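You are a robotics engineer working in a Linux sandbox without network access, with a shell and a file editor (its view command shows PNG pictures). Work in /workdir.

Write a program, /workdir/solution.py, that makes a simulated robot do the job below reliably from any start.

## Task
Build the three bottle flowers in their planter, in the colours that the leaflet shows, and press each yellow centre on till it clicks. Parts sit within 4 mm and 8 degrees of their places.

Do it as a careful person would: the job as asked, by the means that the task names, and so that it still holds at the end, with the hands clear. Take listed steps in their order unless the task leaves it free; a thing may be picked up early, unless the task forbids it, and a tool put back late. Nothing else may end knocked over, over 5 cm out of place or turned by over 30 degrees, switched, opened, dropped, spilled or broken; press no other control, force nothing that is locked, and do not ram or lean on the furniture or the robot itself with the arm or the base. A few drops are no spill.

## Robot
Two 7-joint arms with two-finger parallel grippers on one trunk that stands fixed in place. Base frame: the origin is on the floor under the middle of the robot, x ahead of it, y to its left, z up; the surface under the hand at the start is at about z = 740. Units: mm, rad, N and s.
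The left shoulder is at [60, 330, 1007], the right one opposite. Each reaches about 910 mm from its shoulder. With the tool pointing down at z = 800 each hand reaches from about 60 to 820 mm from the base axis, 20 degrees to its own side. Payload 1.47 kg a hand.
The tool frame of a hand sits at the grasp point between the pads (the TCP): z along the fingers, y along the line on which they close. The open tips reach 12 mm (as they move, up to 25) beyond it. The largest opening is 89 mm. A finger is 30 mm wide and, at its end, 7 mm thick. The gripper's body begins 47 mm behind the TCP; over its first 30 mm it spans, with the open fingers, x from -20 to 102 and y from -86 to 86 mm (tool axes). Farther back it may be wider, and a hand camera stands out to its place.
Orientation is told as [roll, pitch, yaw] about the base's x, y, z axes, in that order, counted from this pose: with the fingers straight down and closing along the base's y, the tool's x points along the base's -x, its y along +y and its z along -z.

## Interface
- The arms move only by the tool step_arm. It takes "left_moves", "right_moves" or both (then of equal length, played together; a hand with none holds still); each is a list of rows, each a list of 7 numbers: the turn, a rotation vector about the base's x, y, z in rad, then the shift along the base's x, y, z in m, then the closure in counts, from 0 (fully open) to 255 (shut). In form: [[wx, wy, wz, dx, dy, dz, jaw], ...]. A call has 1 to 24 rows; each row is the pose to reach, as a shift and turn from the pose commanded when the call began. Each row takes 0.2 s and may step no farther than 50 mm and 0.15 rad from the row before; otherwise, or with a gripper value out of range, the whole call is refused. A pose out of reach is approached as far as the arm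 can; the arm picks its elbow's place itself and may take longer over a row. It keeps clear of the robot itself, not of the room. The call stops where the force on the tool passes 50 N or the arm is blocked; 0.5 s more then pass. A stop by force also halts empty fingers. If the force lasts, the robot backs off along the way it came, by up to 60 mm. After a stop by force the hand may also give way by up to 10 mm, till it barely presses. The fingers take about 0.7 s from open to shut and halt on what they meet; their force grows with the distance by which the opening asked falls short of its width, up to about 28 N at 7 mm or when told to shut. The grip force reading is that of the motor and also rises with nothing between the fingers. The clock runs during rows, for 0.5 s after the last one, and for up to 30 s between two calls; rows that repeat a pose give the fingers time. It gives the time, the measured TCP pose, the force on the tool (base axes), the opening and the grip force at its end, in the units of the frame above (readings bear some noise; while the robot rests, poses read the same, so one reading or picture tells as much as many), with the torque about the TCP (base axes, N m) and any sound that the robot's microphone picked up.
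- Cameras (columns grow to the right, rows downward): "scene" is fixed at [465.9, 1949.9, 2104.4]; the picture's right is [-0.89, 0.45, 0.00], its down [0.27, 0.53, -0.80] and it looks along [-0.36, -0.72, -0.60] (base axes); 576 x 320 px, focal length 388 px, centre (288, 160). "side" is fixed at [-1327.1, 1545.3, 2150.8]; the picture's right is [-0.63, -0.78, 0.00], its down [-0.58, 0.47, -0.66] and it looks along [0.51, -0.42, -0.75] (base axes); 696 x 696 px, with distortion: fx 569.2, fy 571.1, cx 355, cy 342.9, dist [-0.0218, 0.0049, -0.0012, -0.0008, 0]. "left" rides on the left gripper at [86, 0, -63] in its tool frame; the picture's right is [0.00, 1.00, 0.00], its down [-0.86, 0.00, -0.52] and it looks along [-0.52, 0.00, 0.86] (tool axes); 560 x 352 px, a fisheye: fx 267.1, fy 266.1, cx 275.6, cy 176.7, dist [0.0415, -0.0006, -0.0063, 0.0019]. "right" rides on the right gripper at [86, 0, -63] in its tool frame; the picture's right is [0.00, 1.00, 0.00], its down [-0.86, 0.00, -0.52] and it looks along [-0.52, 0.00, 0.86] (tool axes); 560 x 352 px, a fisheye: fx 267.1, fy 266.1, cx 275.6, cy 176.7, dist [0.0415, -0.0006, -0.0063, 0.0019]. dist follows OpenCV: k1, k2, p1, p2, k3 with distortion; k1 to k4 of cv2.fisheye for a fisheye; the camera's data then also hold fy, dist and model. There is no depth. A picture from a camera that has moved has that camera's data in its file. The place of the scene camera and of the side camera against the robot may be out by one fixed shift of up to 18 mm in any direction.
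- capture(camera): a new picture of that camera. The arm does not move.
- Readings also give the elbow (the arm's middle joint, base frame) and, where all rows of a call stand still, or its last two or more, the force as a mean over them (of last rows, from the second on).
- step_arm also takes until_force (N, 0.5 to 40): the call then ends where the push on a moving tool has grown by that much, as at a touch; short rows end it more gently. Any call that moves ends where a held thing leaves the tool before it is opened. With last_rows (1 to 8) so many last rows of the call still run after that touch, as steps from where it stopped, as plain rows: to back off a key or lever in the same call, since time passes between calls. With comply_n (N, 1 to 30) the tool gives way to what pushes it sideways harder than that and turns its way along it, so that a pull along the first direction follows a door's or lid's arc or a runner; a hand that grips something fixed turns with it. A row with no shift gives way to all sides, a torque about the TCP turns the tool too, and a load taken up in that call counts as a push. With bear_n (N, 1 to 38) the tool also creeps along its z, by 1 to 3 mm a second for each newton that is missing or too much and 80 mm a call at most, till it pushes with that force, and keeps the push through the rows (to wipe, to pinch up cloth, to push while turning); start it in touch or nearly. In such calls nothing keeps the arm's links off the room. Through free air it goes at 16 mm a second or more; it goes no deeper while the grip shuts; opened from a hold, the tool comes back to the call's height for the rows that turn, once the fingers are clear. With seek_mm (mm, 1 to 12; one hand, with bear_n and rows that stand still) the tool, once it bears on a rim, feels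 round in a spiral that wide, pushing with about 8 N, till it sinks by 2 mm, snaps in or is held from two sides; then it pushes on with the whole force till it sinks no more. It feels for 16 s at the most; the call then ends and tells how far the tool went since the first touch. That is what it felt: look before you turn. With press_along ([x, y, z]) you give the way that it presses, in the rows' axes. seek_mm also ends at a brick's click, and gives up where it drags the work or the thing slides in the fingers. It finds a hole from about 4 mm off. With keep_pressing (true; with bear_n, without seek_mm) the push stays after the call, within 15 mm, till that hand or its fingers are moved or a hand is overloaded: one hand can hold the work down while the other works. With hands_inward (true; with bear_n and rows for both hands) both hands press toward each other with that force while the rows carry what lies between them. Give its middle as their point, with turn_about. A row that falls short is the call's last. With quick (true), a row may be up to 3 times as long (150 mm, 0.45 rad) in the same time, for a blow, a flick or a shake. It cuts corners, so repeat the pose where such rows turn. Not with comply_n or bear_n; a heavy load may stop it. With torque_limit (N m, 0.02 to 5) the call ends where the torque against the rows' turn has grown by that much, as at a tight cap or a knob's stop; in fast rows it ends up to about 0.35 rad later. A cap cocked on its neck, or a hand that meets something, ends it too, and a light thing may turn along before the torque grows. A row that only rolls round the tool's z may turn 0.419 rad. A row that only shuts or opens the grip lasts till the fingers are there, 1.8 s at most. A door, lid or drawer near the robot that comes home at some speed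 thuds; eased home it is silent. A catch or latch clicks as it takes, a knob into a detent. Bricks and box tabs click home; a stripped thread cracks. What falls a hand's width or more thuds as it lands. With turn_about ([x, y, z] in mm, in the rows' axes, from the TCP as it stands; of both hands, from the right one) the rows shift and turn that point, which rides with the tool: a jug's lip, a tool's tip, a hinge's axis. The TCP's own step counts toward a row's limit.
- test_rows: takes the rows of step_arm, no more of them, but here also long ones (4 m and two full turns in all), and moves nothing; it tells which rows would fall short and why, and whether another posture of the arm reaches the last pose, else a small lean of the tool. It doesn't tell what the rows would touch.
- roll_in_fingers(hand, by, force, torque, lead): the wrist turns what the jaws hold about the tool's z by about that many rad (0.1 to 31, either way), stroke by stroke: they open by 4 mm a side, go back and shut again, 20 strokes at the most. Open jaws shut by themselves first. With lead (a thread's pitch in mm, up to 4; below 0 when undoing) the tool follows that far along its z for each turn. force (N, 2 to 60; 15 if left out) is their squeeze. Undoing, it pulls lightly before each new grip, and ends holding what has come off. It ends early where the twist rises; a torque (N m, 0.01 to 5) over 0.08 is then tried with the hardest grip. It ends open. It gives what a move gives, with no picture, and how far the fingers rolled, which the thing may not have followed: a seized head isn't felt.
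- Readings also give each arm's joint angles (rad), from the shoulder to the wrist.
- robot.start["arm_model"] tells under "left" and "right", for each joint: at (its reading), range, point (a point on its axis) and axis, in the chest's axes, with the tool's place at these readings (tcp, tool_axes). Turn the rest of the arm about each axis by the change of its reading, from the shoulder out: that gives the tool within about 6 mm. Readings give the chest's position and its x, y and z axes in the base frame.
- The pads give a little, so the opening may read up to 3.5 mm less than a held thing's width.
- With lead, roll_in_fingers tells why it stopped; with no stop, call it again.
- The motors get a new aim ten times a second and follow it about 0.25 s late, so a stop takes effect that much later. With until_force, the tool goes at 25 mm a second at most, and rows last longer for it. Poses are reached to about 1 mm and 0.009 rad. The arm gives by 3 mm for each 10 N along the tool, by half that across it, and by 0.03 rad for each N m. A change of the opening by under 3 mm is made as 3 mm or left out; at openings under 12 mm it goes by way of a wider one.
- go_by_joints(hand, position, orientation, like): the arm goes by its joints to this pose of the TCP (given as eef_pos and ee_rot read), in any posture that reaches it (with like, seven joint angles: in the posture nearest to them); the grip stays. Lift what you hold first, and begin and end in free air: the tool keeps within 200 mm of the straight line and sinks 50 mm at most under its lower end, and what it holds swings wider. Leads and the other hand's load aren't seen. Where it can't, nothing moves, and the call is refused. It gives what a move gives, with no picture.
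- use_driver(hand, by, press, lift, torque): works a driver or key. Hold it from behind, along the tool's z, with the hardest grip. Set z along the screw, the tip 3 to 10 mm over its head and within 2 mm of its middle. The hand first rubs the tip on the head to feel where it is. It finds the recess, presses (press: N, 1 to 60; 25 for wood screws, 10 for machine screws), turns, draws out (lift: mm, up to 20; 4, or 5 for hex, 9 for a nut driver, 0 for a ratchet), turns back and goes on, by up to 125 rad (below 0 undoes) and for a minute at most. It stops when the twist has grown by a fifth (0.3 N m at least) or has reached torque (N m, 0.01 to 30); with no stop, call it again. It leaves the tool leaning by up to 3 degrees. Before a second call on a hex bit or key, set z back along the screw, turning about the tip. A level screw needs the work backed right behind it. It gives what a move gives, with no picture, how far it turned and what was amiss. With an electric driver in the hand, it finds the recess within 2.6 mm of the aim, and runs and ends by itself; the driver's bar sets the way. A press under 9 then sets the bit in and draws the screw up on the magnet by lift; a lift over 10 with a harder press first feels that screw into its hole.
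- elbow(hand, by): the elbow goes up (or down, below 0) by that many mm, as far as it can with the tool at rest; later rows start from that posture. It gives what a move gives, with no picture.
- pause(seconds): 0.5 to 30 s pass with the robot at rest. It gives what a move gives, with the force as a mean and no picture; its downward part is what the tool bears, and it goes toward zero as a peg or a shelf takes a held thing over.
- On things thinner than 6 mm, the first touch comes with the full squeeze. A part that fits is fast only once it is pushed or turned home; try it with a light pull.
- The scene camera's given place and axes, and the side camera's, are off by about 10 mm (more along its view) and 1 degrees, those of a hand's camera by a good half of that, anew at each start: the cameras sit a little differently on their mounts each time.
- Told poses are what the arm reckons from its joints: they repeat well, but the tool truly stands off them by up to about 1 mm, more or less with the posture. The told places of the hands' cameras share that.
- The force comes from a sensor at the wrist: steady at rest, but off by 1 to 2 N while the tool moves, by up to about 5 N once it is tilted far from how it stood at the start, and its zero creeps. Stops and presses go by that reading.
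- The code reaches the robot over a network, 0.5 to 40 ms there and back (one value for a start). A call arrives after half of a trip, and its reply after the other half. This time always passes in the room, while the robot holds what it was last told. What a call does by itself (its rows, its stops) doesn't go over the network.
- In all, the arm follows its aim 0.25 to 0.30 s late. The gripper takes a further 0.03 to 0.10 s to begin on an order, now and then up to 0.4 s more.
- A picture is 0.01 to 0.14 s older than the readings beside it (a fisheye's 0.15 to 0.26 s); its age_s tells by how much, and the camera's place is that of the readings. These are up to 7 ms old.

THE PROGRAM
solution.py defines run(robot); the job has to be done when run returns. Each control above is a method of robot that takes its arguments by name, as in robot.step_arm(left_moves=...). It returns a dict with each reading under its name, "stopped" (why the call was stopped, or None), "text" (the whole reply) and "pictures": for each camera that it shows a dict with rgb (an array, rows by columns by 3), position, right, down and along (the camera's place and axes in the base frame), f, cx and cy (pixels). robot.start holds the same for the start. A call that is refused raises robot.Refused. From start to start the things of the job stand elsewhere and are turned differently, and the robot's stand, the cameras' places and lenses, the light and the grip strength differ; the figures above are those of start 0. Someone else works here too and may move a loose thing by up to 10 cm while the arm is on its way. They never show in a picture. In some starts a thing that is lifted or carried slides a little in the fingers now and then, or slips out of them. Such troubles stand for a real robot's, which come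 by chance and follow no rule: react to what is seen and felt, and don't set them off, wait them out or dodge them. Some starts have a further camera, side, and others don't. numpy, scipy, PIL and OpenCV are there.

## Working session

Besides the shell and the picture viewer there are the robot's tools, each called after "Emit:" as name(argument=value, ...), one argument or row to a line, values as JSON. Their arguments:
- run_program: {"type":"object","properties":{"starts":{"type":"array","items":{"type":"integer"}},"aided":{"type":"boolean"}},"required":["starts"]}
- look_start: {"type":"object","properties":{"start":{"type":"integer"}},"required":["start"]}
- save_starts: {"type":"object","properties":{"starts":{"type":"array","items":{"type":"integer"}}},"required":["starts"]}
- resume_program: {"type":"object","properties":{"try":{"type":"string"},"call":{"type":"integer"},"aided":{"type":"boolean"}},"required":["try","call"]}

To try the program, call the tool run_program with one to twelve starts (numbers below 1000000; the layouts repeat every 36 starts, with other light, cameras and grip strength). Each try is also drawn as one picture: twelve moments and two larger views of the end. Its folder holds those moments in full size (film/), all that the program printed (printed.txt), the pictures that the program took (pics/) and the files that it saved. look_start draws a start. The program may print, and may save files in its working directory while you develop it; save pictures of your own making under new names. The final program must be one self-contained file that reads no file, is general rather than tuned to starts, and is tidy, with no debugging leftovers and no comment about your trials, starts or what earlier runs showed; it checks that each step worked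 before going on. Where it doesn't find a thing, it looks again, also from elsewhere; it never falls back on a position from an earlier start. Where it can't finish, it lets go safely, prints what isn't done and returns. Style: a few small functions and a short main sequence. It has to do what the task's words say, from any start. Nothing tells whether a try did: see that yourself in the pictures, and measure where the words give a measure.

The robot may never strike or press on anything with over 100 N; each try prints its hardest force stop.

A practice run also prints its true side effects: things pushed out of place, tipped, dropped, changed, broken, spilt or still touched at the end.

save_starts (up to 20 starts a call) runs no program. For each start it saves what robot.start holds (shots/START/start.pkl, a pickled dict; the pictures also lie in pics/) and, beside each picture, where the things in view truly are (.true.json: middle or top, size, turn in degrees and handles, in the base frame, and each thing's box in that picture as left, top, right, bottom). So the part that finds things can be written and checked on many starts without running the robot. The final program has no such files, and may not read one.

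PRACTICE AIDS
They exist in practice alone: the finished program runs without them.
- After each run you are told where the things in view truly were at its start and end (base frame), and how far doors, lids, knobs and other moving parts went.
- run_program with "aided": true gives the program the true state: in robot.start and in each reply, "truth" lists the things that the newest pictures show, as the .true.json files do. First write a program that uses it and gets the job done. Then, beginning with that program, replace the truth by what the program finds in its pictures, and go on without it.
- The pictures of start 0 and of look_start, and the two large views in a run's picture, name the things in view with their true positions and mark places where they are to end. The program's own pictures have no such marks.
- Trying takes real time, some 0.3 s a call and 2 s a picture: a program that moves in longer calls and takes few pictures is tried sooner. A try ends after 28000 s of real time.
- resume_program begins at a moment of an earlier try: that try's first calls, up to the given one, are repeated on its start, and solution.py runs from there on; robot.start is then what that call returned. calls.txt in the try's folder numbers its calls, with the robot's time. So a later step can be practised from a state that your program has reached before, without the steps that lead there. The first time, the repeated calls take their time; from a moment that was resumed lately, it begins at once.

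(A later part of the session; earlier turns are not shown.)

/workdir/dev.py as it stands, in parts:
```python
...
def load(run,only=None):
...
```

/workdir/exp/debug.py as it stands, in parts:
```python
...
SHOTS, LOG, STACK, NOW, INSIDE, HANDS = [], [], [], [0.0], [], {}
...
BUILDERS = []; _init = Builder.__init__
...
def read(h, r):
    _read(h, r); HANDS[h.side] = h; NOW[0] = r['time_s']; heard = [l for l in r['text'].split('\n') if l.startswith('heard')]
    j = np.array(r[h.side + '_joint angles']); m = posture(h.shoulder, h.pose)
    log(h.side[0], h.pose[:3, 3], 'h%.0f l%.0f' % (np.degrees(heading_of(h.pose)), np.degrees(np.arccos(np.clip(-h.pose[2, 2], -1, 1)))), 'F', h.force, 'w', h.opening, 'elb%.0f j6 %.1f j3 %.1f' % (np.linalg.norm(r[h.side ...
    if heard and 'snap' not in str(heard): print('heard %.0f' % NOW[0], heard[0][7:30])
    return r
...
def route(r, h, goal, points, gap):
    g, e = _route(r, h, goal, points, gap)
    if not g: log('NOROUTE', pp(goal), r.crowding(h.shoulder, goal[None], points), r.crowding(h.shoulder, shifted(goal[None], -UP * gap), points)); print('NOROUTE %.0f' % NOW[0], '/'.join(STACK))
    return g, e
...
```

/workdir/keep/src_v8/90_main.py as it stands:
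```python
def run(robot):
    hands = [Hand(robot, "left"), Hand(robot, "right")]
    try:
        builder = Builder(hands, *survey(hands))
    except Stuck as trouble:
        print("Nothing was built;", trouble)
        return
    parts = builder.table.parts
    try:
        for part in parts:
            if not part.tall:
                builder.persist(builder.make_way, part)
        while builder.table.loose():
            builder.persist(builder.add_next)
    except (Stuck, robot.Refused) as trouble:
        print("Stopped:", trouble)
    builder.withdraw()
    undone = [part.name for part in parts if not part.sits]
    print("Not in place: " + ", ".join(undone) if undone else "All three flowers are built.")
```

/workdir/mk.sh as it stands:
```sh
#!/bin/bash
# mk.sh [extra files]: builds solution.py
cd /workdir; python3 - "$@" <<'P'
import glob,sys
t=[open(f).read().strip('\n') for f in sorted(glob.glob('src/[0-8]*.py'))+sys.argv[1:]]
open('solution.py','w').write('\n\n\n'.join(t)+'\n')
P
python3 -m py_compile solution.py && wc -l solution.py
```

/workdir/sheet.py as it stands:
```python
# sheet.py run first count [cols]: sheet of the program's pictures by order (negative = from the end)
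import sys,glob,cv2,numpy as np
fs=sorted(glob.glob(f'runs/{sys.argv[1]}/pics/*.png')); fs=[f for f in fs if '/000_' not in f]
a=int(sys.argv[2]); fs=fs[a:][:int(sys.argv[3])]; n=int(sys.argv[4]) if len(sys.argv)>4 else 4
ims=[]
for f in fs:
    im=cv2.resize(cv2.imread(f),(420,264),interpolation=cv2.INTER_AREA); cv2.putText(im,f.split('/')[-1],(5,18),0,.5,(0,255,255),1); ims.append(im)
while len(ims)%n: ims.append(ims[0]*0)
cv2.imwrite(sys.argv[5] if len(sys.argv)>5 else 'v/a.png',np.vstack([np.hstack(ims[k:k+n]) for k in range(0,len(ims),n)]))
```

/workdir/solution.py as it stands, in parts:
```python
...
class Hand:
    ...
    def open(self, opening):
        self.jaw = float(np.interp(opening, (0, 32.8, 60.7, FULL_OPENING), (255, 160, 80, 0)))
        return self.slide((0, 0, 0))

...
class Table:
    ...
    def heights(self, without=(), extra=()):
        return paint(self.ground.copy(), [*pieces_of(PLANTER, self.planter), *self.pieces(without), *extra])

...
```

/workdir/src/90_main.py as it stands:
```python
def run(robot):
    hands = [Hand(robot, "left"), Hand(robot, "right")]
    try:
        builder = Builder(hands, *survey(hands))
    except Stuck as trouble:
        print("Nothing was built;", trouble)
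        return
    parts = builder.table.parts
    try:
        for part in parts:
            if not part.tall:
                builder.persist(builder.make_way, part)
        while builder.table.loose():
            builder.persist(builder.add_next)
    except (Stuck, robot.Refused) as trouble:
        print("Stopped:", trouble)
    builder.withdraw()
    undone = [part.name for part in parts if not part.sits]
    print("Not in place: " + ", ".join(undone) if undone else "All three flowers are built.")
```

```bash
cd /workdir && cmp solution.py keep/final_v8.py && echo same; cat runs/036_start165/printed.txt; ls runs/036_start165/pics/*.png | wc -l; python3 - <<'P'
import glob,json,numpy as np
for f in sorted(glob.glob('runs/036_start165/pics/*.json'))[4:60]:
    d=json.load(open(f)); print(f.split('/')[-1], np.round(d['position']), np.round(d['along'],2))
P
sed -n 55,200p runs/036_start165/calls.txt | awk '{printf "%s:%s:%s ", $1,$2,$4}'
```

```text
same
Going on after a setback: the red large ring is not where it was
Going on after a setback: the arm did not get there
Going on after a setback: the arm did not get there
Going on after a setback: the arm did not get there
All three flowers are built.
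140
009_left.json [ 555.  420. 1173.] [-0.14 -0.   -0.99]
011_left.json [ 716.  399. 1184.] [ 0.15  0.   -0.99]
015_left.json [ 660.   60. 1185.] [ 0.2   0.   -0.98]
017_left.json [ 600.  150. 1139.] [-0.04 -0.   -1.  ]
019_left.json [ 600.  150. 1137.] [-0.03 -0.02 -1.  ]
023_left.json [ 599.  150. 1137.] [-0.43 -0.   -0.9 ]
026_left.json [ 600.  150. 1137.] [-0.03  0.03 -1.  ]
032_right.json [ 556. -418. 1172.] [-0.14 -0.   -0.99]
035_right.json [ 716. -401. 1183.] [ 0.15  0.   -0.99]
038_right.json [ 660.  -60. 1185.] [ 0.2  -0.   -0.98]
041_right.json [ 599. -150. 1140.] [-0.04  0.   -1.  ]
043_right.json [ 599. -153. 1134.] [-0.03 -0.03 -1.  ]
047_right.json [ 595. -153. 1136.] [-0.43  0.   -0.9 ]
050_right.json [ 596. -149. 1134.] [-0.03  0.03 -1.  ]
062_left.json [784.  68. 946.] [-0.26  0.05 -0.97]
065_left.json [813.  17. 905.] [-0.26  0.06 -0.96]
069_left.json [ 761.   28. 1067.] [-0.18  0.08 -0.98]
074_left.json [ 743.  214. 1012.] [ 0.21 -0.22 -0.95]
081_left.json [ 614.  -86. 1014.] [ 0.3  -0.01 -0.95]
085_left.json [759.  85. 913.] [-0.19 -0.01 -0.98]
092_left.json [780. 172. 885.] [ 0.13 -0.27 -0.95]
097_left.json [743.  10. 895.] [-0.32  0.29 -0.9 ]
109_right.json [ 601. -122.  940.] [ 0.11 -0.3  -0.95]
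111_right.json [642. -83. 899.] [ 0.11 -0.3  -0.95]
117_right.json [657. -89. 885.] [ 0.   -0.24 -0.97]
132_right.json [ 783. -371. 1101.] [-0.08  0.05 -1.  ]
134_right.json [ 793. -427. 1060.] [-0.08  0.05 -1.  ]
140_right.json [ 793. -427. 1017.] [-0.07  0.05 -1.  ]
145_right.json [ 638.  139. 1059.] [-0.09 -0.02 -1.  ]
147_right.json [ 646.   89. 1044.] [-0.09 -0.02 -1.  ]
149_right.json [ 686.  109. 1042.] [-0.09 -0.02 -1.  ]
157_right.json [ 687.  109. 1076.] [-0.09 -0.02 -1.  ]
163_right.json [ 682. -368. 1091.] [-0.23 -0.06 -0.97]
165_right.json [ 732. -396. 1052.] [-0.24 -0.06 -0.97]
171_right.json [ 732. -397. 1009.] [-0.23 -0.06 -0.97]
175_right.json [ 648.  -44. 1035.] [-0.22 -0.07 -0.97]
177_right.json [ 659.  -93. 1020.] [-0.22 -0.07 -0.97]
179_right.json [ 699.  -70. 1018.] [-0.23 -0.07 -0.97]
187_right.json [ 698.  -69. 1053.] [-0.22 -0.07 -0.97]
191_right.json [ 591. -379. 1090.] [-0.22 -0.1  -0.97]
194_right.json [ 643. -399. 1052.] [-0.22 -0.1  -0.97]
199_right.json [ 644. -399. 1008.] [-0.22 -0.1  -0.97]
204_right.json [ 645.   51. 1069.] [-0.22 -0.09 -0.97]
206_right.json [ 660.    2. 1054.] [-0.23 -0.1  -0.97]
208_right.json [ 696.   31. 1052.] [-0.21 -0.1  -0.97]
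216_right.json [ 699.   29. 1087.] [-0.23 -0.09 -0.97]
220_right.json [ 767. -282. 1022.] [-0.09  0.03 -1.  ]
222_right.json [ 795. -331. 1012.] [-0.08  0.03 -1.  ]
228_right.json [ 792. -328.  965.] [-0.08  0.01 -1.  ]
232_right.json [ 648.   60. 1135.] [-0.09 -0.01 -1.  ]
234_right.json [ 643.   90. 1120.] [-0.09 -0.01 -1.  ]
236_right.json [ 686.  100. 1119.] [-0.08 -0.01 -1.  ]
245_right.json [ 688.  100. 1075.] [-0.09 -0.01 -1.  ]
250_right.json [ 577. -292. 1002.] [-0.33 -0.2  -0.92]
252_right.json [ 631. -304.  961.] [-0.32 -0.21 -0.92]
258_right.json [ 631. -304.  948.] [-0.32 -0.2  -0.93]
55:97.4:step_arm 56:97.4:capture 57:100.2:step_arm 58:101.8:elbow 59:103.1:step_arm 60:103.2:capture 61:105.8:step_arm 62:108.4:step_arm 63:110.5:step_arm 64:112.5:step_arm 65:114.9:step_arm 66:115.0:capture 67:122.4:step_arm 68:124.0:step_arm 69:124.0:capture 70:127.2:step_arm 71:130.0:step_arm 72:131.7:elbow 73:134.4:step_arm 74:135.8:step_arm 75:135.9:capture 76:138.7:step_arm 77:140.6:step_arm 78:142.4:step_arm 79:142.4:capture 80:156.7:step_arm 81:159.0:step_arm 82:160.9:step_arm 83:162.1:step_arm 84:164.2:step_arm 85:166.3:step_arm 86:168.1:step_arm 87:170.1:step_arm 88:172.1:step_arm 89:172.1:capture 90:174.4:step_arm 91:174.5:capture 92:177.4:step_arm 93:180.2:step_arm 94:181.5:step_arm 95:183.7:step_arm 96:183.8:capture 97:186.3:step_arm 98:188.4:step_arm 99:190.4:step_arm 100:191.6:elbow 101:193.2:step_arm 102:197.2:step_arm 103:198.6:step_arm 104:200.4:step_arm 105:208.8:step_arm 106:210.9:step_arm 107:212.5:step_arm 108:212.6:capture 109:214.9:step_arm 110:214.9:capture 111:217.1:step_arm 112:222.3:step_arm 113:223.7:step_arm 114:226.3:step_arm 115:226.3:capture 116:229.4:step_arm 117:231.6:step_arm 118:234.6:step_arm 119:234.6:capture 120:236.8:step_arm 121:236.8:capture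 122:239.1:step_arm 123:239.1:capture 124:240.6:step_arm 125:245.9:step_arm 126:247.3:step_arm 127:250.4:step_arm 128:251.8:step_arm 129:254.2:step_arm 130:254.3:capture 131:258.0:step_arm 132:260.2:step_arm 133:262.2:step_arm 134:263.6:step_arm 135:263.6:capture 136:265.7:step_arm 137:265.8:capture 138:268.2:step_arm 139:273.4:step_arm 140:274.8:step_arm 141:277.4:step_arm 142:277.4:capture 143:280.6:step_arm 144:282.5:step_arm 145:284.7:step_arm 146:284.8:capture 147:287.0:step_arm 148:287.0:capture 149:289.4:step_arm 150:289.4:capture 151:290.9:step_arm 152:296.1:step_arm 153:297.5:step_arm 154:300.0:step_arm 155:301.4:step_arm 156:303.8:step_arm 157:303.9:capture 158:306.0:step_arm 159:308.2:step_arm 160:310.2:step_arm 161:310.2:capture 162:312.3:step_arm 163:312.4:capture 164:314.8:step_arm 165:319.9:step_arm 166:321.3:step_arm 167:323.9:step_arm 168:323.9:capture 169:326.3:step_arm 170:328.3:step_arm 171:329.7:step_arm 172:329.7:capture 173:331.9:step_arm 174:332.0:capture 175:334.1:step_arm 176:334.2:capture 177:335.6:step_arm 178:341.0:step_arm 179:342.4:step_arm 180:345.2:step_arm 181:346.6:step_arm 182:349.0:step_arm 183:349.1:capture 184:353.9:step_arm 185:356.1:step_arm 186:358.1:step_arm 187:358.1:capture 188:360.2:step_arm 189:360.3:capture 190:362.7:step_arm 191:365.7:step_arm 192:367.1:step_arm 193:369.5:step_arm 194:369.5:capture 195:371.9:step_arm 196:373.9:step_arm 197:376.1:step_arm 198:376.1:capture 199:378.2:step_arm 200:378.3:capture 
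```

```bash
cd /workdir && python3 sheet.py 036_start165 14 16 4 v/a.png; python3 - <<'P'
import glob,json,numpy as np
fs=sorted(glob.glob('runs/036_start165/pics/*.json'))
print(' | '.join('%s %s'%(f.split('/')[-1][:5], np.round(json.load(open(f))['position']).astype(int)) for f in fs[60:]))
P
python3 - <<'P'
L=[l.split() for l in open('/workdir/runs/036_start165/calls.txt')]
t=[float(l[1]) for l in L]
for i in range(1,len(L)):
    if L[i][3] not in('step_arm','capture') or t[i]-t[i-1]>6.5: print(L[i][0],t[i],round(t[i]-t[i-1],1),*L[i][3:],end=' ; ')
P
```

```text
261_r [ 631  -34 1101] | 263_r [ 666  -74 1088] | 265_r [ 689  -32 1085] | 274_r [ 688  -33 1043] | 278_r [ 657 -285 1013] | 280_r [ 712 -297  974] | 286_r [ 711 -296  958] | 290_r [ 625   50 1147] | 292_r [ 659   13 1133] | 294_r [ 681   53 1130] | 303_r [ 679   54 1088] | 314_l [ 870  311 1052] | 316_l [928 316 952] | 321_l [930 314 906] | 325_l [ 670  126 1090] | 327_l [ 626  106 1074] | 329_l [ 657   70 1073] | 337_l [ 657   71 1082] | 341_l [ 700   40 1047] | 343_l [740  40 977] | 355_l [ 703   59 1052] | 357_l [747  59 983] | 371_l [708 191 979] | 373_l [742 193 909] | 387_l [ 702   74 1056] | 389_l [751  72 986] | 396_l [805  32 882] | 400_l [ 617 -137 1051] | 402_l [ 570 -153 1036] | 404_l [ 670 -158 1034] | 412_l [ 671 -157 1044] | 417_l [544 163 955] | 419_l [509 120 915] | 424_l [511 122 902] | 427_l [ 683   18 1096] | 429_l [ 644  -15 1082] | 432_l [ 684  -38 1080] | 439_l [ 682  -39 1090] | 449_r [547  -4 964] | 452_r [566 -57 983] | 457_r [568 -56 908] | 462_r [ 599   -3 1111] | 464_r [ 649   -8 1096] | 466_r [ 640   33 1095] | 473_r [ 640   36 1104] | 478_r [433  57 957] | 480_r [463 104 977] | 486_r [465 106 901] | 490_r [ 652   60 1085] | 492_r [ 643   88 1070] | 494_r [ 690  103 1067] | 501_r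 [ 690  101 1077] | 512_l [765 319 965] | 514_l [761 261 924] | 519_l [757 260 910] | 523_l [ 678  -81 1070] | 525_l [ 630  -96 1055] | 527_l [ 657 -134 1053] | 535_l [ 658 -135 1062] | 545_r [ 662 -492  934] | 547_r [ 639 -543  895] | 552_r [ 622 -555  872] | 557_r [ 628  -35 1097] | 559_r [ 638   -6 1082] | 561_r [ 682  -16 1080] | 573_r [ 681  -16 1099] | 577_r [532 -93 937] | 579_r [ 547 -147  895] | 584_r [ 515 -143  896] | 588_r [ 637  140 1079] | 591_r [ 646   91 1064] | 593_r [ 688  114 1062] | 605_r [ 688  115 1080] | 610_r [ 683 -192  952] | 612_r [ 738 -184  911] | 617_r [ 738 -183  895] | 620_r [ 619  -46 1056] | 622_r [ 657  -80 1041] | 624_r [ 676  -38 1037] | 636_r [ 678  -39 1057]
2 5.0 3.6 go_by_joints ; 4 10.0 3.4 go_by_joints ; 45 61.3 1.0 elbow ; 46 80.5 19.2 step_arm ; 58 101.8 1.6 elbow ; 67 122.4 7.4 step_arm ; 72 131.7 1.7 elbow ; 80 156.7 14.3 step_arm ; 100 191.6 1.2 elbow ; 105 208.8 8.4 step_arm ; 268 509.6 1.1 elbow ; 305 571.5 1.2 go_by_joints ; 307 574.2 0.8 go_by_joints ; 309 576.9 0.8 go_by_joints ; 318 594.0 0.9 go_by_joints ; 320 597.6 0.8 go_by_joints ; 322 600.3 0.8 go_by_joints ; 325 609.7 4.4 go_by_joints ; 333 624.9 0.8 go_by_joints ; 335 628.6 1.6 go_by_joints ; 337 631.2 0.8 go_by_joints ; 340 640.6 4.4 go_by_joints ; 397 741.4 1.2 elbow ; 434 802.8 1.1 elbow ; 457 842.5 1.0 elbow ; 486 901.0 9.0 step_arm ; 489 905.9 1.1 elbow ; 
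```

View /workdir/v/a.png

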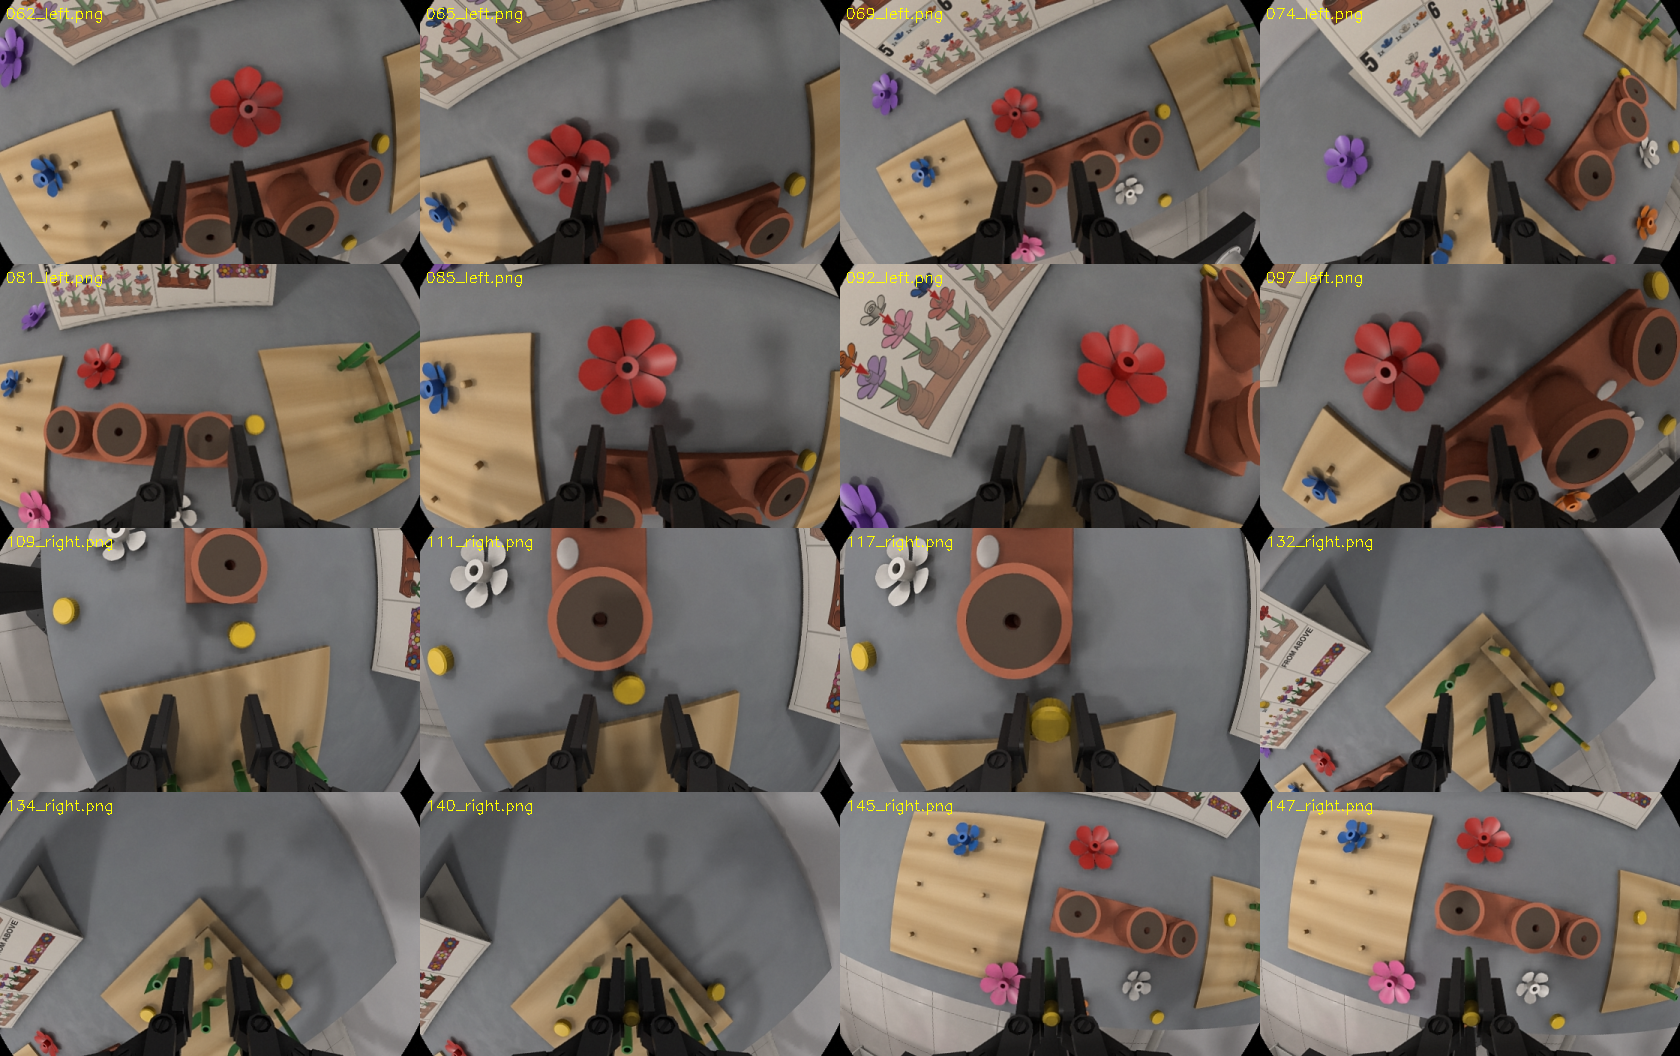

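```bash
cd /workdir && python3 - <<'P'
s=open('exp/debug.py').read()
s=s.replace("print('NOROUTE %.0f' % NOW[0], '/'.join(STACK))","print('NOROUTE %.0f' % NOW[0], '/'.join(STACK)); pickle.dump(dict(heights=BUILDERS[0].table.heights(), side=h.side, pose=h.pose, goal=goal, points=points, gap=gap, opening=h.opening), open('noroute%.0f.pkl' % NOW[0], 'wb'))")
open('exp/debug.py','w').write(s)
P
./mk.sh src/90_main.py exp/debug.py
```

```text
1851 solution.py
```

Emit:
run_program(
  starts=[165,170,171,172,173,174,175],
)

```text
start 165: the program ran to its end; ended at 947 s after 531 calls; force stops 0; side effects: none; picture: runs/037_start165/film.png
truly, at the start (base frame, mm): plaster planter middle [638.0, 3.0, 780.0], turned -91.0 degrees; flower stem middle [585.0, -427.0, 826.0], turned -82.0 degrees; leaf sleeve middle [567.0, -347.0, 787.0], turned -82.0 degrees; large petal ring middle [898.0, 312.0, 749.0], turned 94.0 degrees; small petal ring middle [472.0, 61.0, 749.0], turned 108.0 degrees; flower stem middle [670.0, -414.0, 826.0], turned -82.0 degrees; leaf sleeve middle [658.0, -333.0, 787.0], turned -82.0 degrees; large petal ring middle [504.0, 184.0, 758.0], turned -72.0 degrees; small petal ring middle [540.0, -44.0, 749.0], turned 40.0 degrees; flower stem middle [754.0, -402.0, 826.0], turned -82.0 degrees; leaf sleeve middle [749.0, -320.0, 787.0], turned -82.0 degrees; large petal ring middle [747.0, 33.0, 749.0], turned 166.0 degrees; small petal ring middle [727.0, 298.0, 758.0], turned 100.0 degrees; flower centre middle [612.0, -468.0, 752.0], turned -168.0 degrees; flower centre middle [657.0, -154.0, 747.0], turned 92.0 degrees; flower centre middle [475.0, -116.0, 747.0], turned 162.0 degrees
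truly, at the end (base frame, mm): plaster planter middle [638.0, 3.0, 780.0], turned -91.0 degrees; flower stem middle [637.0, -91.0, 833.0], turned -76.0 degrees; leaf sleeve middle [637.0, -92.0, 824.0], turned -65.0 degrees; large petal ring middle [640.0, 98.0, 885.0], turned 29.0 degrees; small petal ring middle [641.0, 98.0, 904.0], turned 11.0 degrees; flower stem middle [638.0, 3.0, 867.0], turned -55.0 degrees; leaf sleeve middle [638.0, 2.0, 858.0], turned -65.0 degrees; large petal ring middle [638.0, 3.0, 905.0], turned -31.0 degrees; small petal ring middle [636.0, 4.0, 924.0], turned 155.0 degrees; flower stem middle [640.0, 98.0, 847.0], turned -46.0 degrees; leaf sleeve middle [640.0, 97.0, 838.0], turned -66.0 degrees; large petal ring middle [637.0, -91.0, 871.0], turned 150.0 degrees; small petal ring middle [638.0, -89.0, 890.0], turned 83.0 degrees; flower centre middle [637.0, -91.0, 907.0], turned -113.0 degrees; flower centre middle [638.0, 3.0, 941.0], turned 0.0 degrees; flower centre middle [640.0, 98.0, 921.0], turned 160.0 degrees
All three flowers are built.
real 1650 cpu 92 pics 125

start 170: the program ran to its end; ended at 926 s after 529 calls; force stops 0; side effects: none; picture: runs/037_start170/film.png
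truly, at the start (base frame, mm): plaster planter middle [590.0, -32.0, 780.0], turned -88.0 degrees; flower stem middle [539.0, -457.0, 826.0], turned -85.0 degrees; leaf sleeve middle [525.0, -376.0, 787.0], turned -85.0 degrees; large petal ring middle [617.0, 395.0, 758.0], turned -169.0 degrees; small petal ring middle [412.0, 230.0, 749.0], turned -158.0 degrees; flower stem middle [624.0, -449.0, 826.0], turned -85.0 degrees; leaf sleeve middle [616.0, -368.0, 787.0], turned -85.0 degrees; large petal ring middle [527.0, 271.0, 758.0], turned -130.0 degrees; small petal ring middle [745.0, 410.0, 749.0], turned 74.0 degrees; flower stem middle [708.0, -442.0, 826.0], turned -85.0 degrees; leaf sleeve middle [708.0, -360.0, 787.0], turned -85.0 degrees; large petal ring middle [467.0, 92.0, 749.0], turned -148.0 degrees; small petal ring middle [691.0, 43.0, 749.0], turned -164.0 degrees; flower centre middle [733.0, -100.0, 747.0], turned -30.0 degrees; flower centre middle [428.0, -346.0, 747.0], turned 156.0 degrees; flower centre middle [581.0, -270.0, 756.0], turned -137.0 degrees
truly, at the end (base frame, mm): plaster planter middle [590.0, -32.0, 780.0], turned -88.0 degrees; flower stem middle [592.0, -126.0, 833.0], turned -62.0 degrees; leaf sleeve middle [591.0, -33.0, 858.0], turned -64.0 degrees; large petal ring middle [588.0, 62.0, 885.0], turned 93.0 degrees; small petal ring middle [587.0, 61.0, 904.0], turned -129.0 degrees; flower stem middle [588.0, 62.0, 847.0], turned -72.0 degrees; leaf sleeve middle [593.0, -127.0, 824.0], turned -63.0 degrees; large petal ring middle [591.0, -32.0, 905.0], turned 151.0 degrees; small petal ring middle [592.0, -31.0, 924.0], turned 14.0 degrees; flower stem middle [590.0, -32.0, 867.0], turned -75.0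 degrees; leaf sleeve middle [588.0, 61.0, 838.0], turned -63.0 degrees; large petal ring middle [593.0, -126.0, 871.0], turned -89.0 degrees; small petal ring middle [592.0, -127.0, 890.0], turned -131.0 degrees; flower centre middle [588.0, 62.0, 921.0], turned -34.0 degrees; flower centre middle [592.0, -126.0, 907.0], turned 158.0 degrees; flower centre middle [591.0, -32.0, 941.0], turned -129.0 degrees
Going on after a setback: the green sleeve has slipped out of the fingers
All three flowers are built.
real 1581 cpu 108 pics 127

start 171: the program ran to its end; ended at 876 s after 496 calls; force stops 0; side effects: none; picture: runs/037_start171/film.png
truly, at the start (base frame, mm): plaster planter middle [541.0, 124.0, 780.0], turned -86.0 degrees; flower stem middle [455.0, -295.0, 826.0], turned -90.0 degrees; leaf sleeve middle [448.0, -213.0, 787.0], turned -90.0 degrees; large petal ring middle [572.0, 324.0, 758.0], turned 108.0 degrees; small petal ring middle [575.0, 573.0, 749.0], turned 30.0 degrees; flower stem middle [540.0, -295.0, 826.0], turned -90.0 degrees; leaf sleeve middle [540.0, -213.0, 787.0], turned -90.0 degrees; large petal ring middle [425.0, 593.0, 749.0], turned 41.0 degrees; small petal ring middle [645.0, 196.0, 749.0], turned -148.0 degrees; flower stem middle [625.0, -295.0, 826.0], turned -90.0 degrees; leaf sleeve middle [632.0, -213.0, 787.0], turned -90.0 degrees; large petal ring middle [689.0, 504.0, 756.0], turned 42.0 degrees; small petal ring middle [673.0, 387.0, 758.0], turned -174.0 degrees; flower centre middle [423.0, 102.0, 747.0], turned -136.0 degrees; flower centre middle [726.0, -184.0, 747.0], turned -118.0 degrees; flower centre middle [364.0, -234.0, 747.0], turned -27.0 degrees
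truly, at the end (base frame, mm): plaster planter middle [541.0, 124.0, 780.0], turned -86.0 degrees; flower stem middle [548.0, 31.0, 833.0], turned -91.0 degrees; leaf sleeve middle [536.0, 218.0, 838.0], turned -61.0 degrees; large petal ring middle [536.0, 218.0, 885.0], turned 94.0 degrees; small petal ring middle [537.0, 218.0, 904.0], turned -56.0 degrees; flower stem middle [541.0, 124.0, 867.0], turned -93.0 degrees; leaf sleeve middle [549.0, 30.0, 824.0], turned -61.0 degrees; large petal ring middle [541.0, 124.0, 905.0], turned 35.0 degrees; small petal ring middle [540.0, 123.0, 924.0], turned -127.0 degrees; flower stem middle [535.0, 218.0, 847.0], turned -28.0 degrees; leaf sleeve middle [542.0, 124.0, 858.0], turned -61.0 degrees; large petal ring middle [549.0, 31.0, 871.0], turned 33.0 degrees; small petal ring middle [547.0, 31.0, 890.0], turned 156.0 degrees; flower centre middle [541.0, 124.0, 941.0], turned -129.0 degrees; flower centre middle [549.0, 31.0, 907.0], turned -90.0 degrees; flower centre middle [536.0, 219.0, 921.0], turned -29.0 degrees
All three flowers are built.
real 1516 cpu 89 pics 119

start 172: the program ran to its end; ended at 932 s after 530 calls; force stops 0; side effects: none; picture: runs/037_start172/film.png
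truly, at the start (base frame, mm): plaster planter middle [571.0, -114.0, 780.0], turned -84.0 degrees; flower stem middle [505.0, -495.0, 826.0], turned -90.0 degrees; leaf sleeve middle [498.0, -413.0, 787.0], turned -90.0 degrees; large petal ring middle [619.0, 380.0, 749.0], turned 110.0 degrees; small petal ring middle [445.0, 212.0, 753.0], turned 138.0 degrees; flower stem middle [590.0, -495.0, 826.0], turned -90.0 degrees; leaf sleeve middle [590.0, -413.0, 787.0], turned -90.0 degrees; large petal ring middle [511.0, 422.0, 749.0], turned -99.0 degrees; small petal ring middle [729.0, 148.0, 758.0], turned -161.0 degrees; flower stem middle [675.0, -495.0, 826.0], turned -90.0 degrees; leaf sleeve middle [682.0, -413.0, 787.0], turned -90.0 degrees; large petal ring middle [785.0, 317.0, 749.0], turned -125.0 degrees; small petal ring middle [430.0, 32.0, 749.0], turned -98.0 degrees; flower centre middle [735.0, -147.0, 747.0], turned 170.0 degrees; flower centre middle [707.0, -39.0, 747.0], turned 134.0 degrees; flower centre middle [805.0, -526.0, 747.0], turned 45.0 degrees
truly, at the end (base frame, mm): plaster planter middle [571.0, -114.0, 780.0], turned -84.0 degrees; flower stem middle [582.0, -208.0, 833.0], turned -70.0 degrees; leaf sleeve middle [572.0, -115.0, 858.0], turned -59.0 degrees; large petal ring middle [561.0, -21.0, 885.0], turned 96.0 degrees; small petal ring middle [563.0, -20.0, 904.0], turned 17.0 degrees; flower stem middle [571.0, -114.0, 867.0], turned -95.0 degrees; leaf sleeve middle [562.0, -22.0, 838.0], turned -59.0 degrees; large petal ring middle [572.0, -114.0, 905.0], turned -84.0 degrees; small petal ring middle [570.0, -114.0, 924.0], turned 162.0 degrees; flower stem middle [561.0, -21.0, 847.0], turned -95.0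 degrees; leaf sleeve middle [582.0, -209.0, 824.0], turned -59.0 degrees; large petal ring middle [583.0, -208.0, 871.0], turned 156.0 degrees; small petal ring middle [582.0, -209.0, 890.0], turned -126.0 degrees; flower centre middle [583.0, -208.0, 907.0], turned 170.0 degrees; flower centre middle [572.0, -115.0, 941.0], turned 143.0 degrees; flower centre middle [562.0, -21.0, 921.0], turned 61.0 degrees
Going on after a setback: the fingers missed the yellow centre
All three flowers are built.
real 1609 cpu 104 pics 128

start 173: the program ran to its end; ended at 859 s after 501 calls; force stops 0; side effects: none; picture: runs/037_start173/film.png
truly, at the start (base frame, mm): plaster planter middle [563.0, 70.0, 780.0], turned -96.0 degrees; flower stem middle [522.0, -338.0, 826.0], turned -89.0 degrees; leaf sleeve middle [514.0, -256.0, 787.0], turned -89.0 degrees; large petal ring middle [855.0, 341.0, 749.0], turned -15.0 degrees; small petal ring middle [455.0, 82.0, 749.0], turned 76.0 degrees; flower stem middle [607.0, -336.0, 826.0], turned -89.0 degrees; leaf sleeve middle [606.0, -254.0, 787.0], turned -89.0 degrees; large petal ring middle [471.0, 443.0, 758.0], turned -126.0 degrees; small petal ring middle [428.0, 299.0, 749.0], turned -91.0 degrees; flower stem middle [692.0, -334.0, 826.0], turned -89.0 degrees; leaf sleeve middle [698.0, -252.0, 787.0], turned -89.0 degrees; large petal ring middle [611.0, 456.0, 758.0], turned -96.0 degrees; small petal ring middle [697.0, 269.0, 758.0], turned 78.0 degrees; flower centre middle [517.0, -501.0, 747.0], turned -134.0 degrees; flower centre middle [695.0, -421.0, 747.0], turned -163.0 degrees; flower centre middle [739.0, 150.0, 747.0], turned -69.0 degrees
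truly, at the end (base frame, mm): plaster planter middle [564.0, 70.0, 780.0], turned -96.0 degrees; flower stem middle [555.0, -24.0, 833.0], turned -80.0 degrees; leaf sleeve middle [573.0, 162.0, 838.0], turned -71.0 degrees; large petal ring middle [573.0, 162.0, 885.0], turned -96.0 degrees; small petal ring middle [574.0, 164.0, 904.0], turned 78.0 degrees; flower stem middle [564.0, 70.0, 867.0], turned -86.0 degrees; leaf sleeve middle [555.0, -25.0, 824.0], turned -69.0 degrees; large petal ring middle [564.0, 70.0, 905.0], turned -98.0 degrees; small petal ring middle [563.0, 69.0, 924.0], turned -135.0 degrees; leaf sleeve middle [564.0, 69.0, 858.0], turned -73.0 degrees; large petal ring middle [555.0, -24.0, 871.0], turned -156.0 degrees; small petal ring middle [556.0, -22.0, 890.0], turned 78.0 degrees; flower centre middle [555.0, -24.0, 907.0], turned -134.0 degrees; flower centre middle [564.0, 70.0, 941.0], turned -126.0 degrees; flower centre middle [573.0, 162.0, 921.0], turned -63.0 degrees; flower first parts board middle [604.0, 384.0, 750.0], turned -96.0 degrees
All three flowers are built.
real 1565 cpu 87 pics 119

start 174: the program ran to its end; ended at 1081 s after 575 calls; force stops 0; side effects: none; picture: runs/037_start174/film.png
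truly, at the start (base frame, mm): plaster planter middle [478.0, 124.0, 780.0], turned -93.0 degrees; flower stem middle [376.0, -276.0, 826.0], turned -97.0 degrees; leaf sleeve middle [379.0, -194.0, 787.0], turned -97.0 degrees; large petal ring middle [613.0, 562.0, 755.0], turned 109.0 degrees; small petal ring middle [377.0, 65.0, 749.0], turned 171.0 degrees; flower stem middle [460.0, -287.0, 826.0], turned -97.0 degrees; leaf sleeve middle [470.0, -205.0, 787.0], turned -97.0 degrees; large petal ring middle [591.0, 402.0, 759.0], turned -36.0 degrees; small petal ring middle [333.0, 569.0, 749.0], turned -179.0 degrees; flower stem middle [544.0, -297.0, 826.0], turned -97.0 degrees; leaf sleeve middle [561.0, -217.0, 787.0], turned -97.0 degrees; large petal ring middle [474.0, 489.0, 758.0], turned -87.0 degrees; small petal ring middle [315.0, 265.0, 749.0], turned -143.0 degrees; flower centre middle [722.0, -213.0, 747.0], turned 11.0 degrees; flower centre middle [436.0, -433.0, 747.0], turned 121.0 degrees; flower centre middle [586.0, 206.0, 747.0], turned -44.0 degrees
truly, at the end (base frame, mm): plaster planter middle [478.0, 124.0, 780.0], turned -93.0 degrees; flower stem middle [473.0, 31.0, 833.0], turned -101.0 degrees; leaf sleeve middle [478.0, 123.0, 858.0], turned -68.0 degrees; large petal ring middle [483.0, 219.0, 885.0], turned 87.0 degrees; small petal ring middle [483.0, 221.0, 904.0], turned 81.0 degrees; flower stem middle [478.0, 125.0, 867.0], turned -95.0 degrees; leaf sleeve middle [483.0, 218.0, 838.0], turned -68.0 degrees; large petal ring middle [478.0, 125.0, 905.0], turned -93.0 degrees; small petal ring middle [479.0, 126.0, 924.0], turned 81.0 degrees; flower stem middle [483.0, 219.0, 847.0], turned -31.0 degrees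; leaf sleeve middle [474.0, 30.0, 824.0], turned -68.0 degrees; large petal ring middle [474.0, 31.0, 871.0], turned -32.0 degrees; small petal ring middle [472.0, 31.0, 890.0], turned -135.0 degrees; flower centre middle [474.0, 32.0, 907.0], turned 38.0 degrees; flower centre middle [478.0, 125.0, 941.0], turned -153.0 degrees; flower centre middle [483.0, 219.0, 921.0], turned 31.0 degrees
Going on after a setback: the white small ring had to be set right first
Going on after a setback: the white small ring is not where it was
All three flowers are built.
real 2024 cpu 302 pics 136

start 175: the program ran to its end; ended at 916 s after 530 calls; force stops 0; side effects: none; picture: runs/037_start175/film.png
truly, at the start (base frame, mm): plaster planter middle [459.0, 91.0, 780.0], turned -76.0 degrees; flower stem middle [389.0, -287.0, 826.0], turned -90.0 degrees; leaf sleeve middle [382.0, -205.0, 787.0], turned -90.0 degrees; large petal ring middle [606.0, 274.0, 751.0], turned 130.0 degrees; small petal ring middle [325.0, 55.0, 749.0], turned 11.0 degrees; flower stem middle [474.0, -286.0, 826.0], turned -90.0 degrees; leaf sleeve middle [474.0, -204.0, 787.0], turned -90.0 degrees; large petal ring middle [360.0, 471.0, 758.0], turned -79.0 degrees; small petal ring middle [345.0, 228.0, 749.0], turned 88.0 degrees; flower stem middle [559.0, -285.0, 826.0], turned -90.0 degrees; leaf sleeve middle [566.0, -203.0, 787.0], turned -90.0 degrees; large petal ring middle [491.0, 498.0, 758.0], turned -91.0 degrees; small petal ring middle [628.0, 576.0, 749.0], turned -62.0 degrees; flower centre middle [659.0, -30.0, 747.0], turned -6.0 degrees; flower centre middle [598.0, -117.0, 756.0], turned 63.0 degrees; flower centre middle [620.0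, -239.0, 753.0], turned 44.0 degrees
truly, at the end (base frame, mm): plaster planter middle [459.0, 91.0, 780.0], turned -76.0 degrees; flower stem middle [460.0, 91.0, 867.0], turned -40.0 degrees; leaf sleeve middle [437.0, 181.0, 838.0], turned -51.0 degrees; large petal ring middle [437.0, 182.0, 885.0], turned 164.0 degrees; small petal ring middle [438.0, 181.0, 904.0], turned -46.0 degrees; flower stem middle [436.0, 182.0, 847.0], turned -63.0 degrees; leaf sleeve middle [483.0, 0.0, 824.0], turned -50.0 degrees; large petal ring middle [461.0, 91.0, 905.0], turned -73.0 degrees; small petal ring middle [461.0, 93.0, 924.0], turned 102.0 degrees; flower stem middle [482.0, 0.0, 833.0], turned -49.0 degrees; leaf sleeve middle [461.0, 90.0, 858.0], turned -49.0 degrees; large petal ring middle [482.0, 0.0, 871.0], turned -135.0 degrees; small petal ring middle [482.0, -1.0, 890.0], turned -117.0 degrees; flower centre middle [483.0, 0.0, 907.0], turned -4.0 degrees; flower centre middle [461.0, 91.0, 941.0], turned 64.0 degrees; flower centre middle [437.0, 182.0, 921.0], turned -73.0 degrees
Going on after a setback: the fingers missed the yellow centre
All three flowers are built.
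real 1649 cpu 105 pics 127
```

```bash
cd /workdir && ./mk.sh src/90_main.py; grep -n -E "SETBACK|rearrange|drag|search|look_for|put_aside|make_way|fetch" runs/037_start174/log.txt | cut -c1-110; cat mkworld.py; sed -n 1,60p rec_test.py
```

```text
1795 solution.py
71:   61 make_way red large ring
72:   61 make_way pink large ring
73:   61 make_way purple large ring
74:   61 make_way blue small ring
75:   61 make_way white small ring
76:   61 make_way orange small ring
77:   61 make_way yellow centre
78:   61 make_way yellow centre
79:   61 make_way yellow centre
82:   86 . fetch green stem 2
133:  131 . fetch green stem 0
185:  180 . fetch green stem 1
239:  237 . fetch green sleeve 2
294:  290 . fetch green sleeve 1
351:  349 . fetch green sleeve 0
406:  405 . fetch red large ring 0
457:  450 . fetch pink large ring 1
508:  495 . fetch purple large ring 2
562:  542 . fetch orange small ring 2
620:  599 . fetch blue small ring 0
673:  646 . rearrange white small ring
674:  646 . SETBACK the white small ring had to be set right first
675:  646 search white small ring
680:  654 . look_for white small ring
696:  673 . look_for white small ring
712:  715 . fetch white small ring 1
725:  757 . . SETBACK the white small ring is not where it was
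726:  757 . SETBACK the white small ring is not where it was
727:  757 search white small ring
728:  757 . look_for white small ring
747:  777 . look_for white small ring
764:  830 . look_for white small ring
789:  871 . fetch white small ring 1
840:  917 . fetch yellow centre 2
897:  978 . fetch yellow centre 1
953: 1026 . fetch yellow centre 0
# mkworld.py RUN START: table of a run's survey -> v/tSTART.pkl
exec(open('dev.py').read())
for s in sys.argv[2:]:
    S=[x for x in pickle.load(open(f'runs/{sys.argv[1]}_start{s}/shots.pkl','rb')) if x['name']=='survey']; views=[]
    for x in S:
        h=Hand.__new__(Hand); h.camera,h.balance=x['camera'],x['balance']; views.append(h.view(x['pic'],x['opening']))
    planter,_=find_planter(views); leaflet,_=find_leaflet(views,planter); beside=[v.without(pieces_of(LEAFLET,leaflet)) for v in views]
    pickle.dump((planter,leaflet,plan_map(beside,'wood',TABLE+9),[(p.kind.name,p.colour,p.pose) for p in find_kit(beside)]),open(f'v/t{s}.pkl','wb'))
# rec_test.py KIND SEED N : kinematic recovery loop after a drop
__name__='x'; exec(open('plan_test.py').read())
rng=np.random.default_rng(int(sys.argv[2])); K=KINDS[int(sys.argv[1])]
def drop(T,part,start,near):
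    Hh=paint(T.ground.copy(),pieces_of(PLANTER,T.planter)+T.pieces([part]))
    Hh=paint(T.ground.copy(),pieces_of(PLANTER,T.planter)+[q for p in T.loose() if p is not part for q in pieces_of(p.shape,p.pose)])
    while 1:
        t=1 if near else rng.random()**2; xy=start[:2]*(1-t)+T.planter[:2,3]*t+rng.normal(0,50,2)*(1,1+near)
        way=turn(UP*rng.uniform(0,7))@(turn([np.pi/2,0,0]) if part.tall or (K is CENTRE_KIND and rng.random()<.3) else np.eye(3) if rng.random()<.4 else turn([np.pi-(.21 if K.period and rng.random()<.7 else 0),0,0]))
        if K is SLEEVE_KIND: way=way@turn(UP*np.pi*rng.integers(2))
        pose=frame([*xy,0],way)@frame(-UP*part.height/2); c=apply(pose,np.vstack([part.corners,rod(3,0,1)+UP*part.height/2]+[disc(4,h) for h in np.arange(0,part.height,8)]))
        g=Hh[cells(c)]
        if g.max()<750 and g.max()==g.min() and T.planter[0,3]-150<xy[0]<850: return moved(pose,UP*(g.max()-c[:,2].min()))
W=[int(f[3:-4]) for f in sorted(glob.glob('v/t*.pkl'))]; fails=0
for rep in range(int(sys.argv[3])):
    s=rng.choice(W); B=world(s); T=B.table; n=rng.integers(3)
    for k in KINDS[:KINDS.index(K)+1]:
        for pot,p in enumerate([p for p in T.parts if p.kind is k]):
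            if k is K and pot==n: part=p; break
            p.pot=pot; p.pose=T.on_pot(pot,k.seat,k.yaw)
    part.pose=drop(T,part,part.pose[:3,3],rep%2); o=f'{s}:{(inverse(T.planter)@frame(part.middle()))[:2,3].round().astype(int)} t{tilt_of(part.pose):.1f}'; t0=time.process_time()
    for it in range(8):
        cost,p,pot,h=B.choose(K)
        if cost<BARRED:
            o+=f' {"PUT" if p is part else "other"}{cost:.1f}'; p.pot=pot; p.pose=T.on_pot(pot,K.seat,K.yaw)
            if p is part: break
            continue
        h,(c,g)=B.best_hand(lambda h:T.best_grasp(h,p,None))
        if c<BARRED:
            held,lay,play=inverse(g)@p.pose,p.pose,p.play(); room=T.room([p]); p.pose=None
            goal=T.resting_place(h,p,held,setting_down(p,lay,held,play)[0],play,room); q=goal@held; tl=tilt_of(q); o+=f' move{c:.1f}>{tl:.1f}'
            g0=T.ground[cells(p.middle(q))]
            if not p.tall and tl>.08:
                way=np.eye(3) if tl<(1.6 if K.period else .8) else turn([np.pi,0,0]) if K.period or tl>2.4 else turn(UP*np.arctan2(q[1,2],q[0,2]))@turn([0,np.pi/2,0])
                q=frame(p.middle(q),way)@frame(-UP*p.height/2)
            p.pose=moved(q,UP*(g0-apply(q,p.corners)[:,2].min()))
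        else:
            h,(c,tool,shift)=B.best_hand(lambda h:T.best_drag(h,p)); o+=f' drag{c:.1f}'
            if c>=BARRED: o+=' STUCK'; fails+=1; break
            p.pose=moved(p.pose,shift)
    else: o+=' LOOP'; fails+=1
    print(o,'%.0fs'%(time.process_time()-t0),flush=True)
print(K.name,'fails',fails)
```

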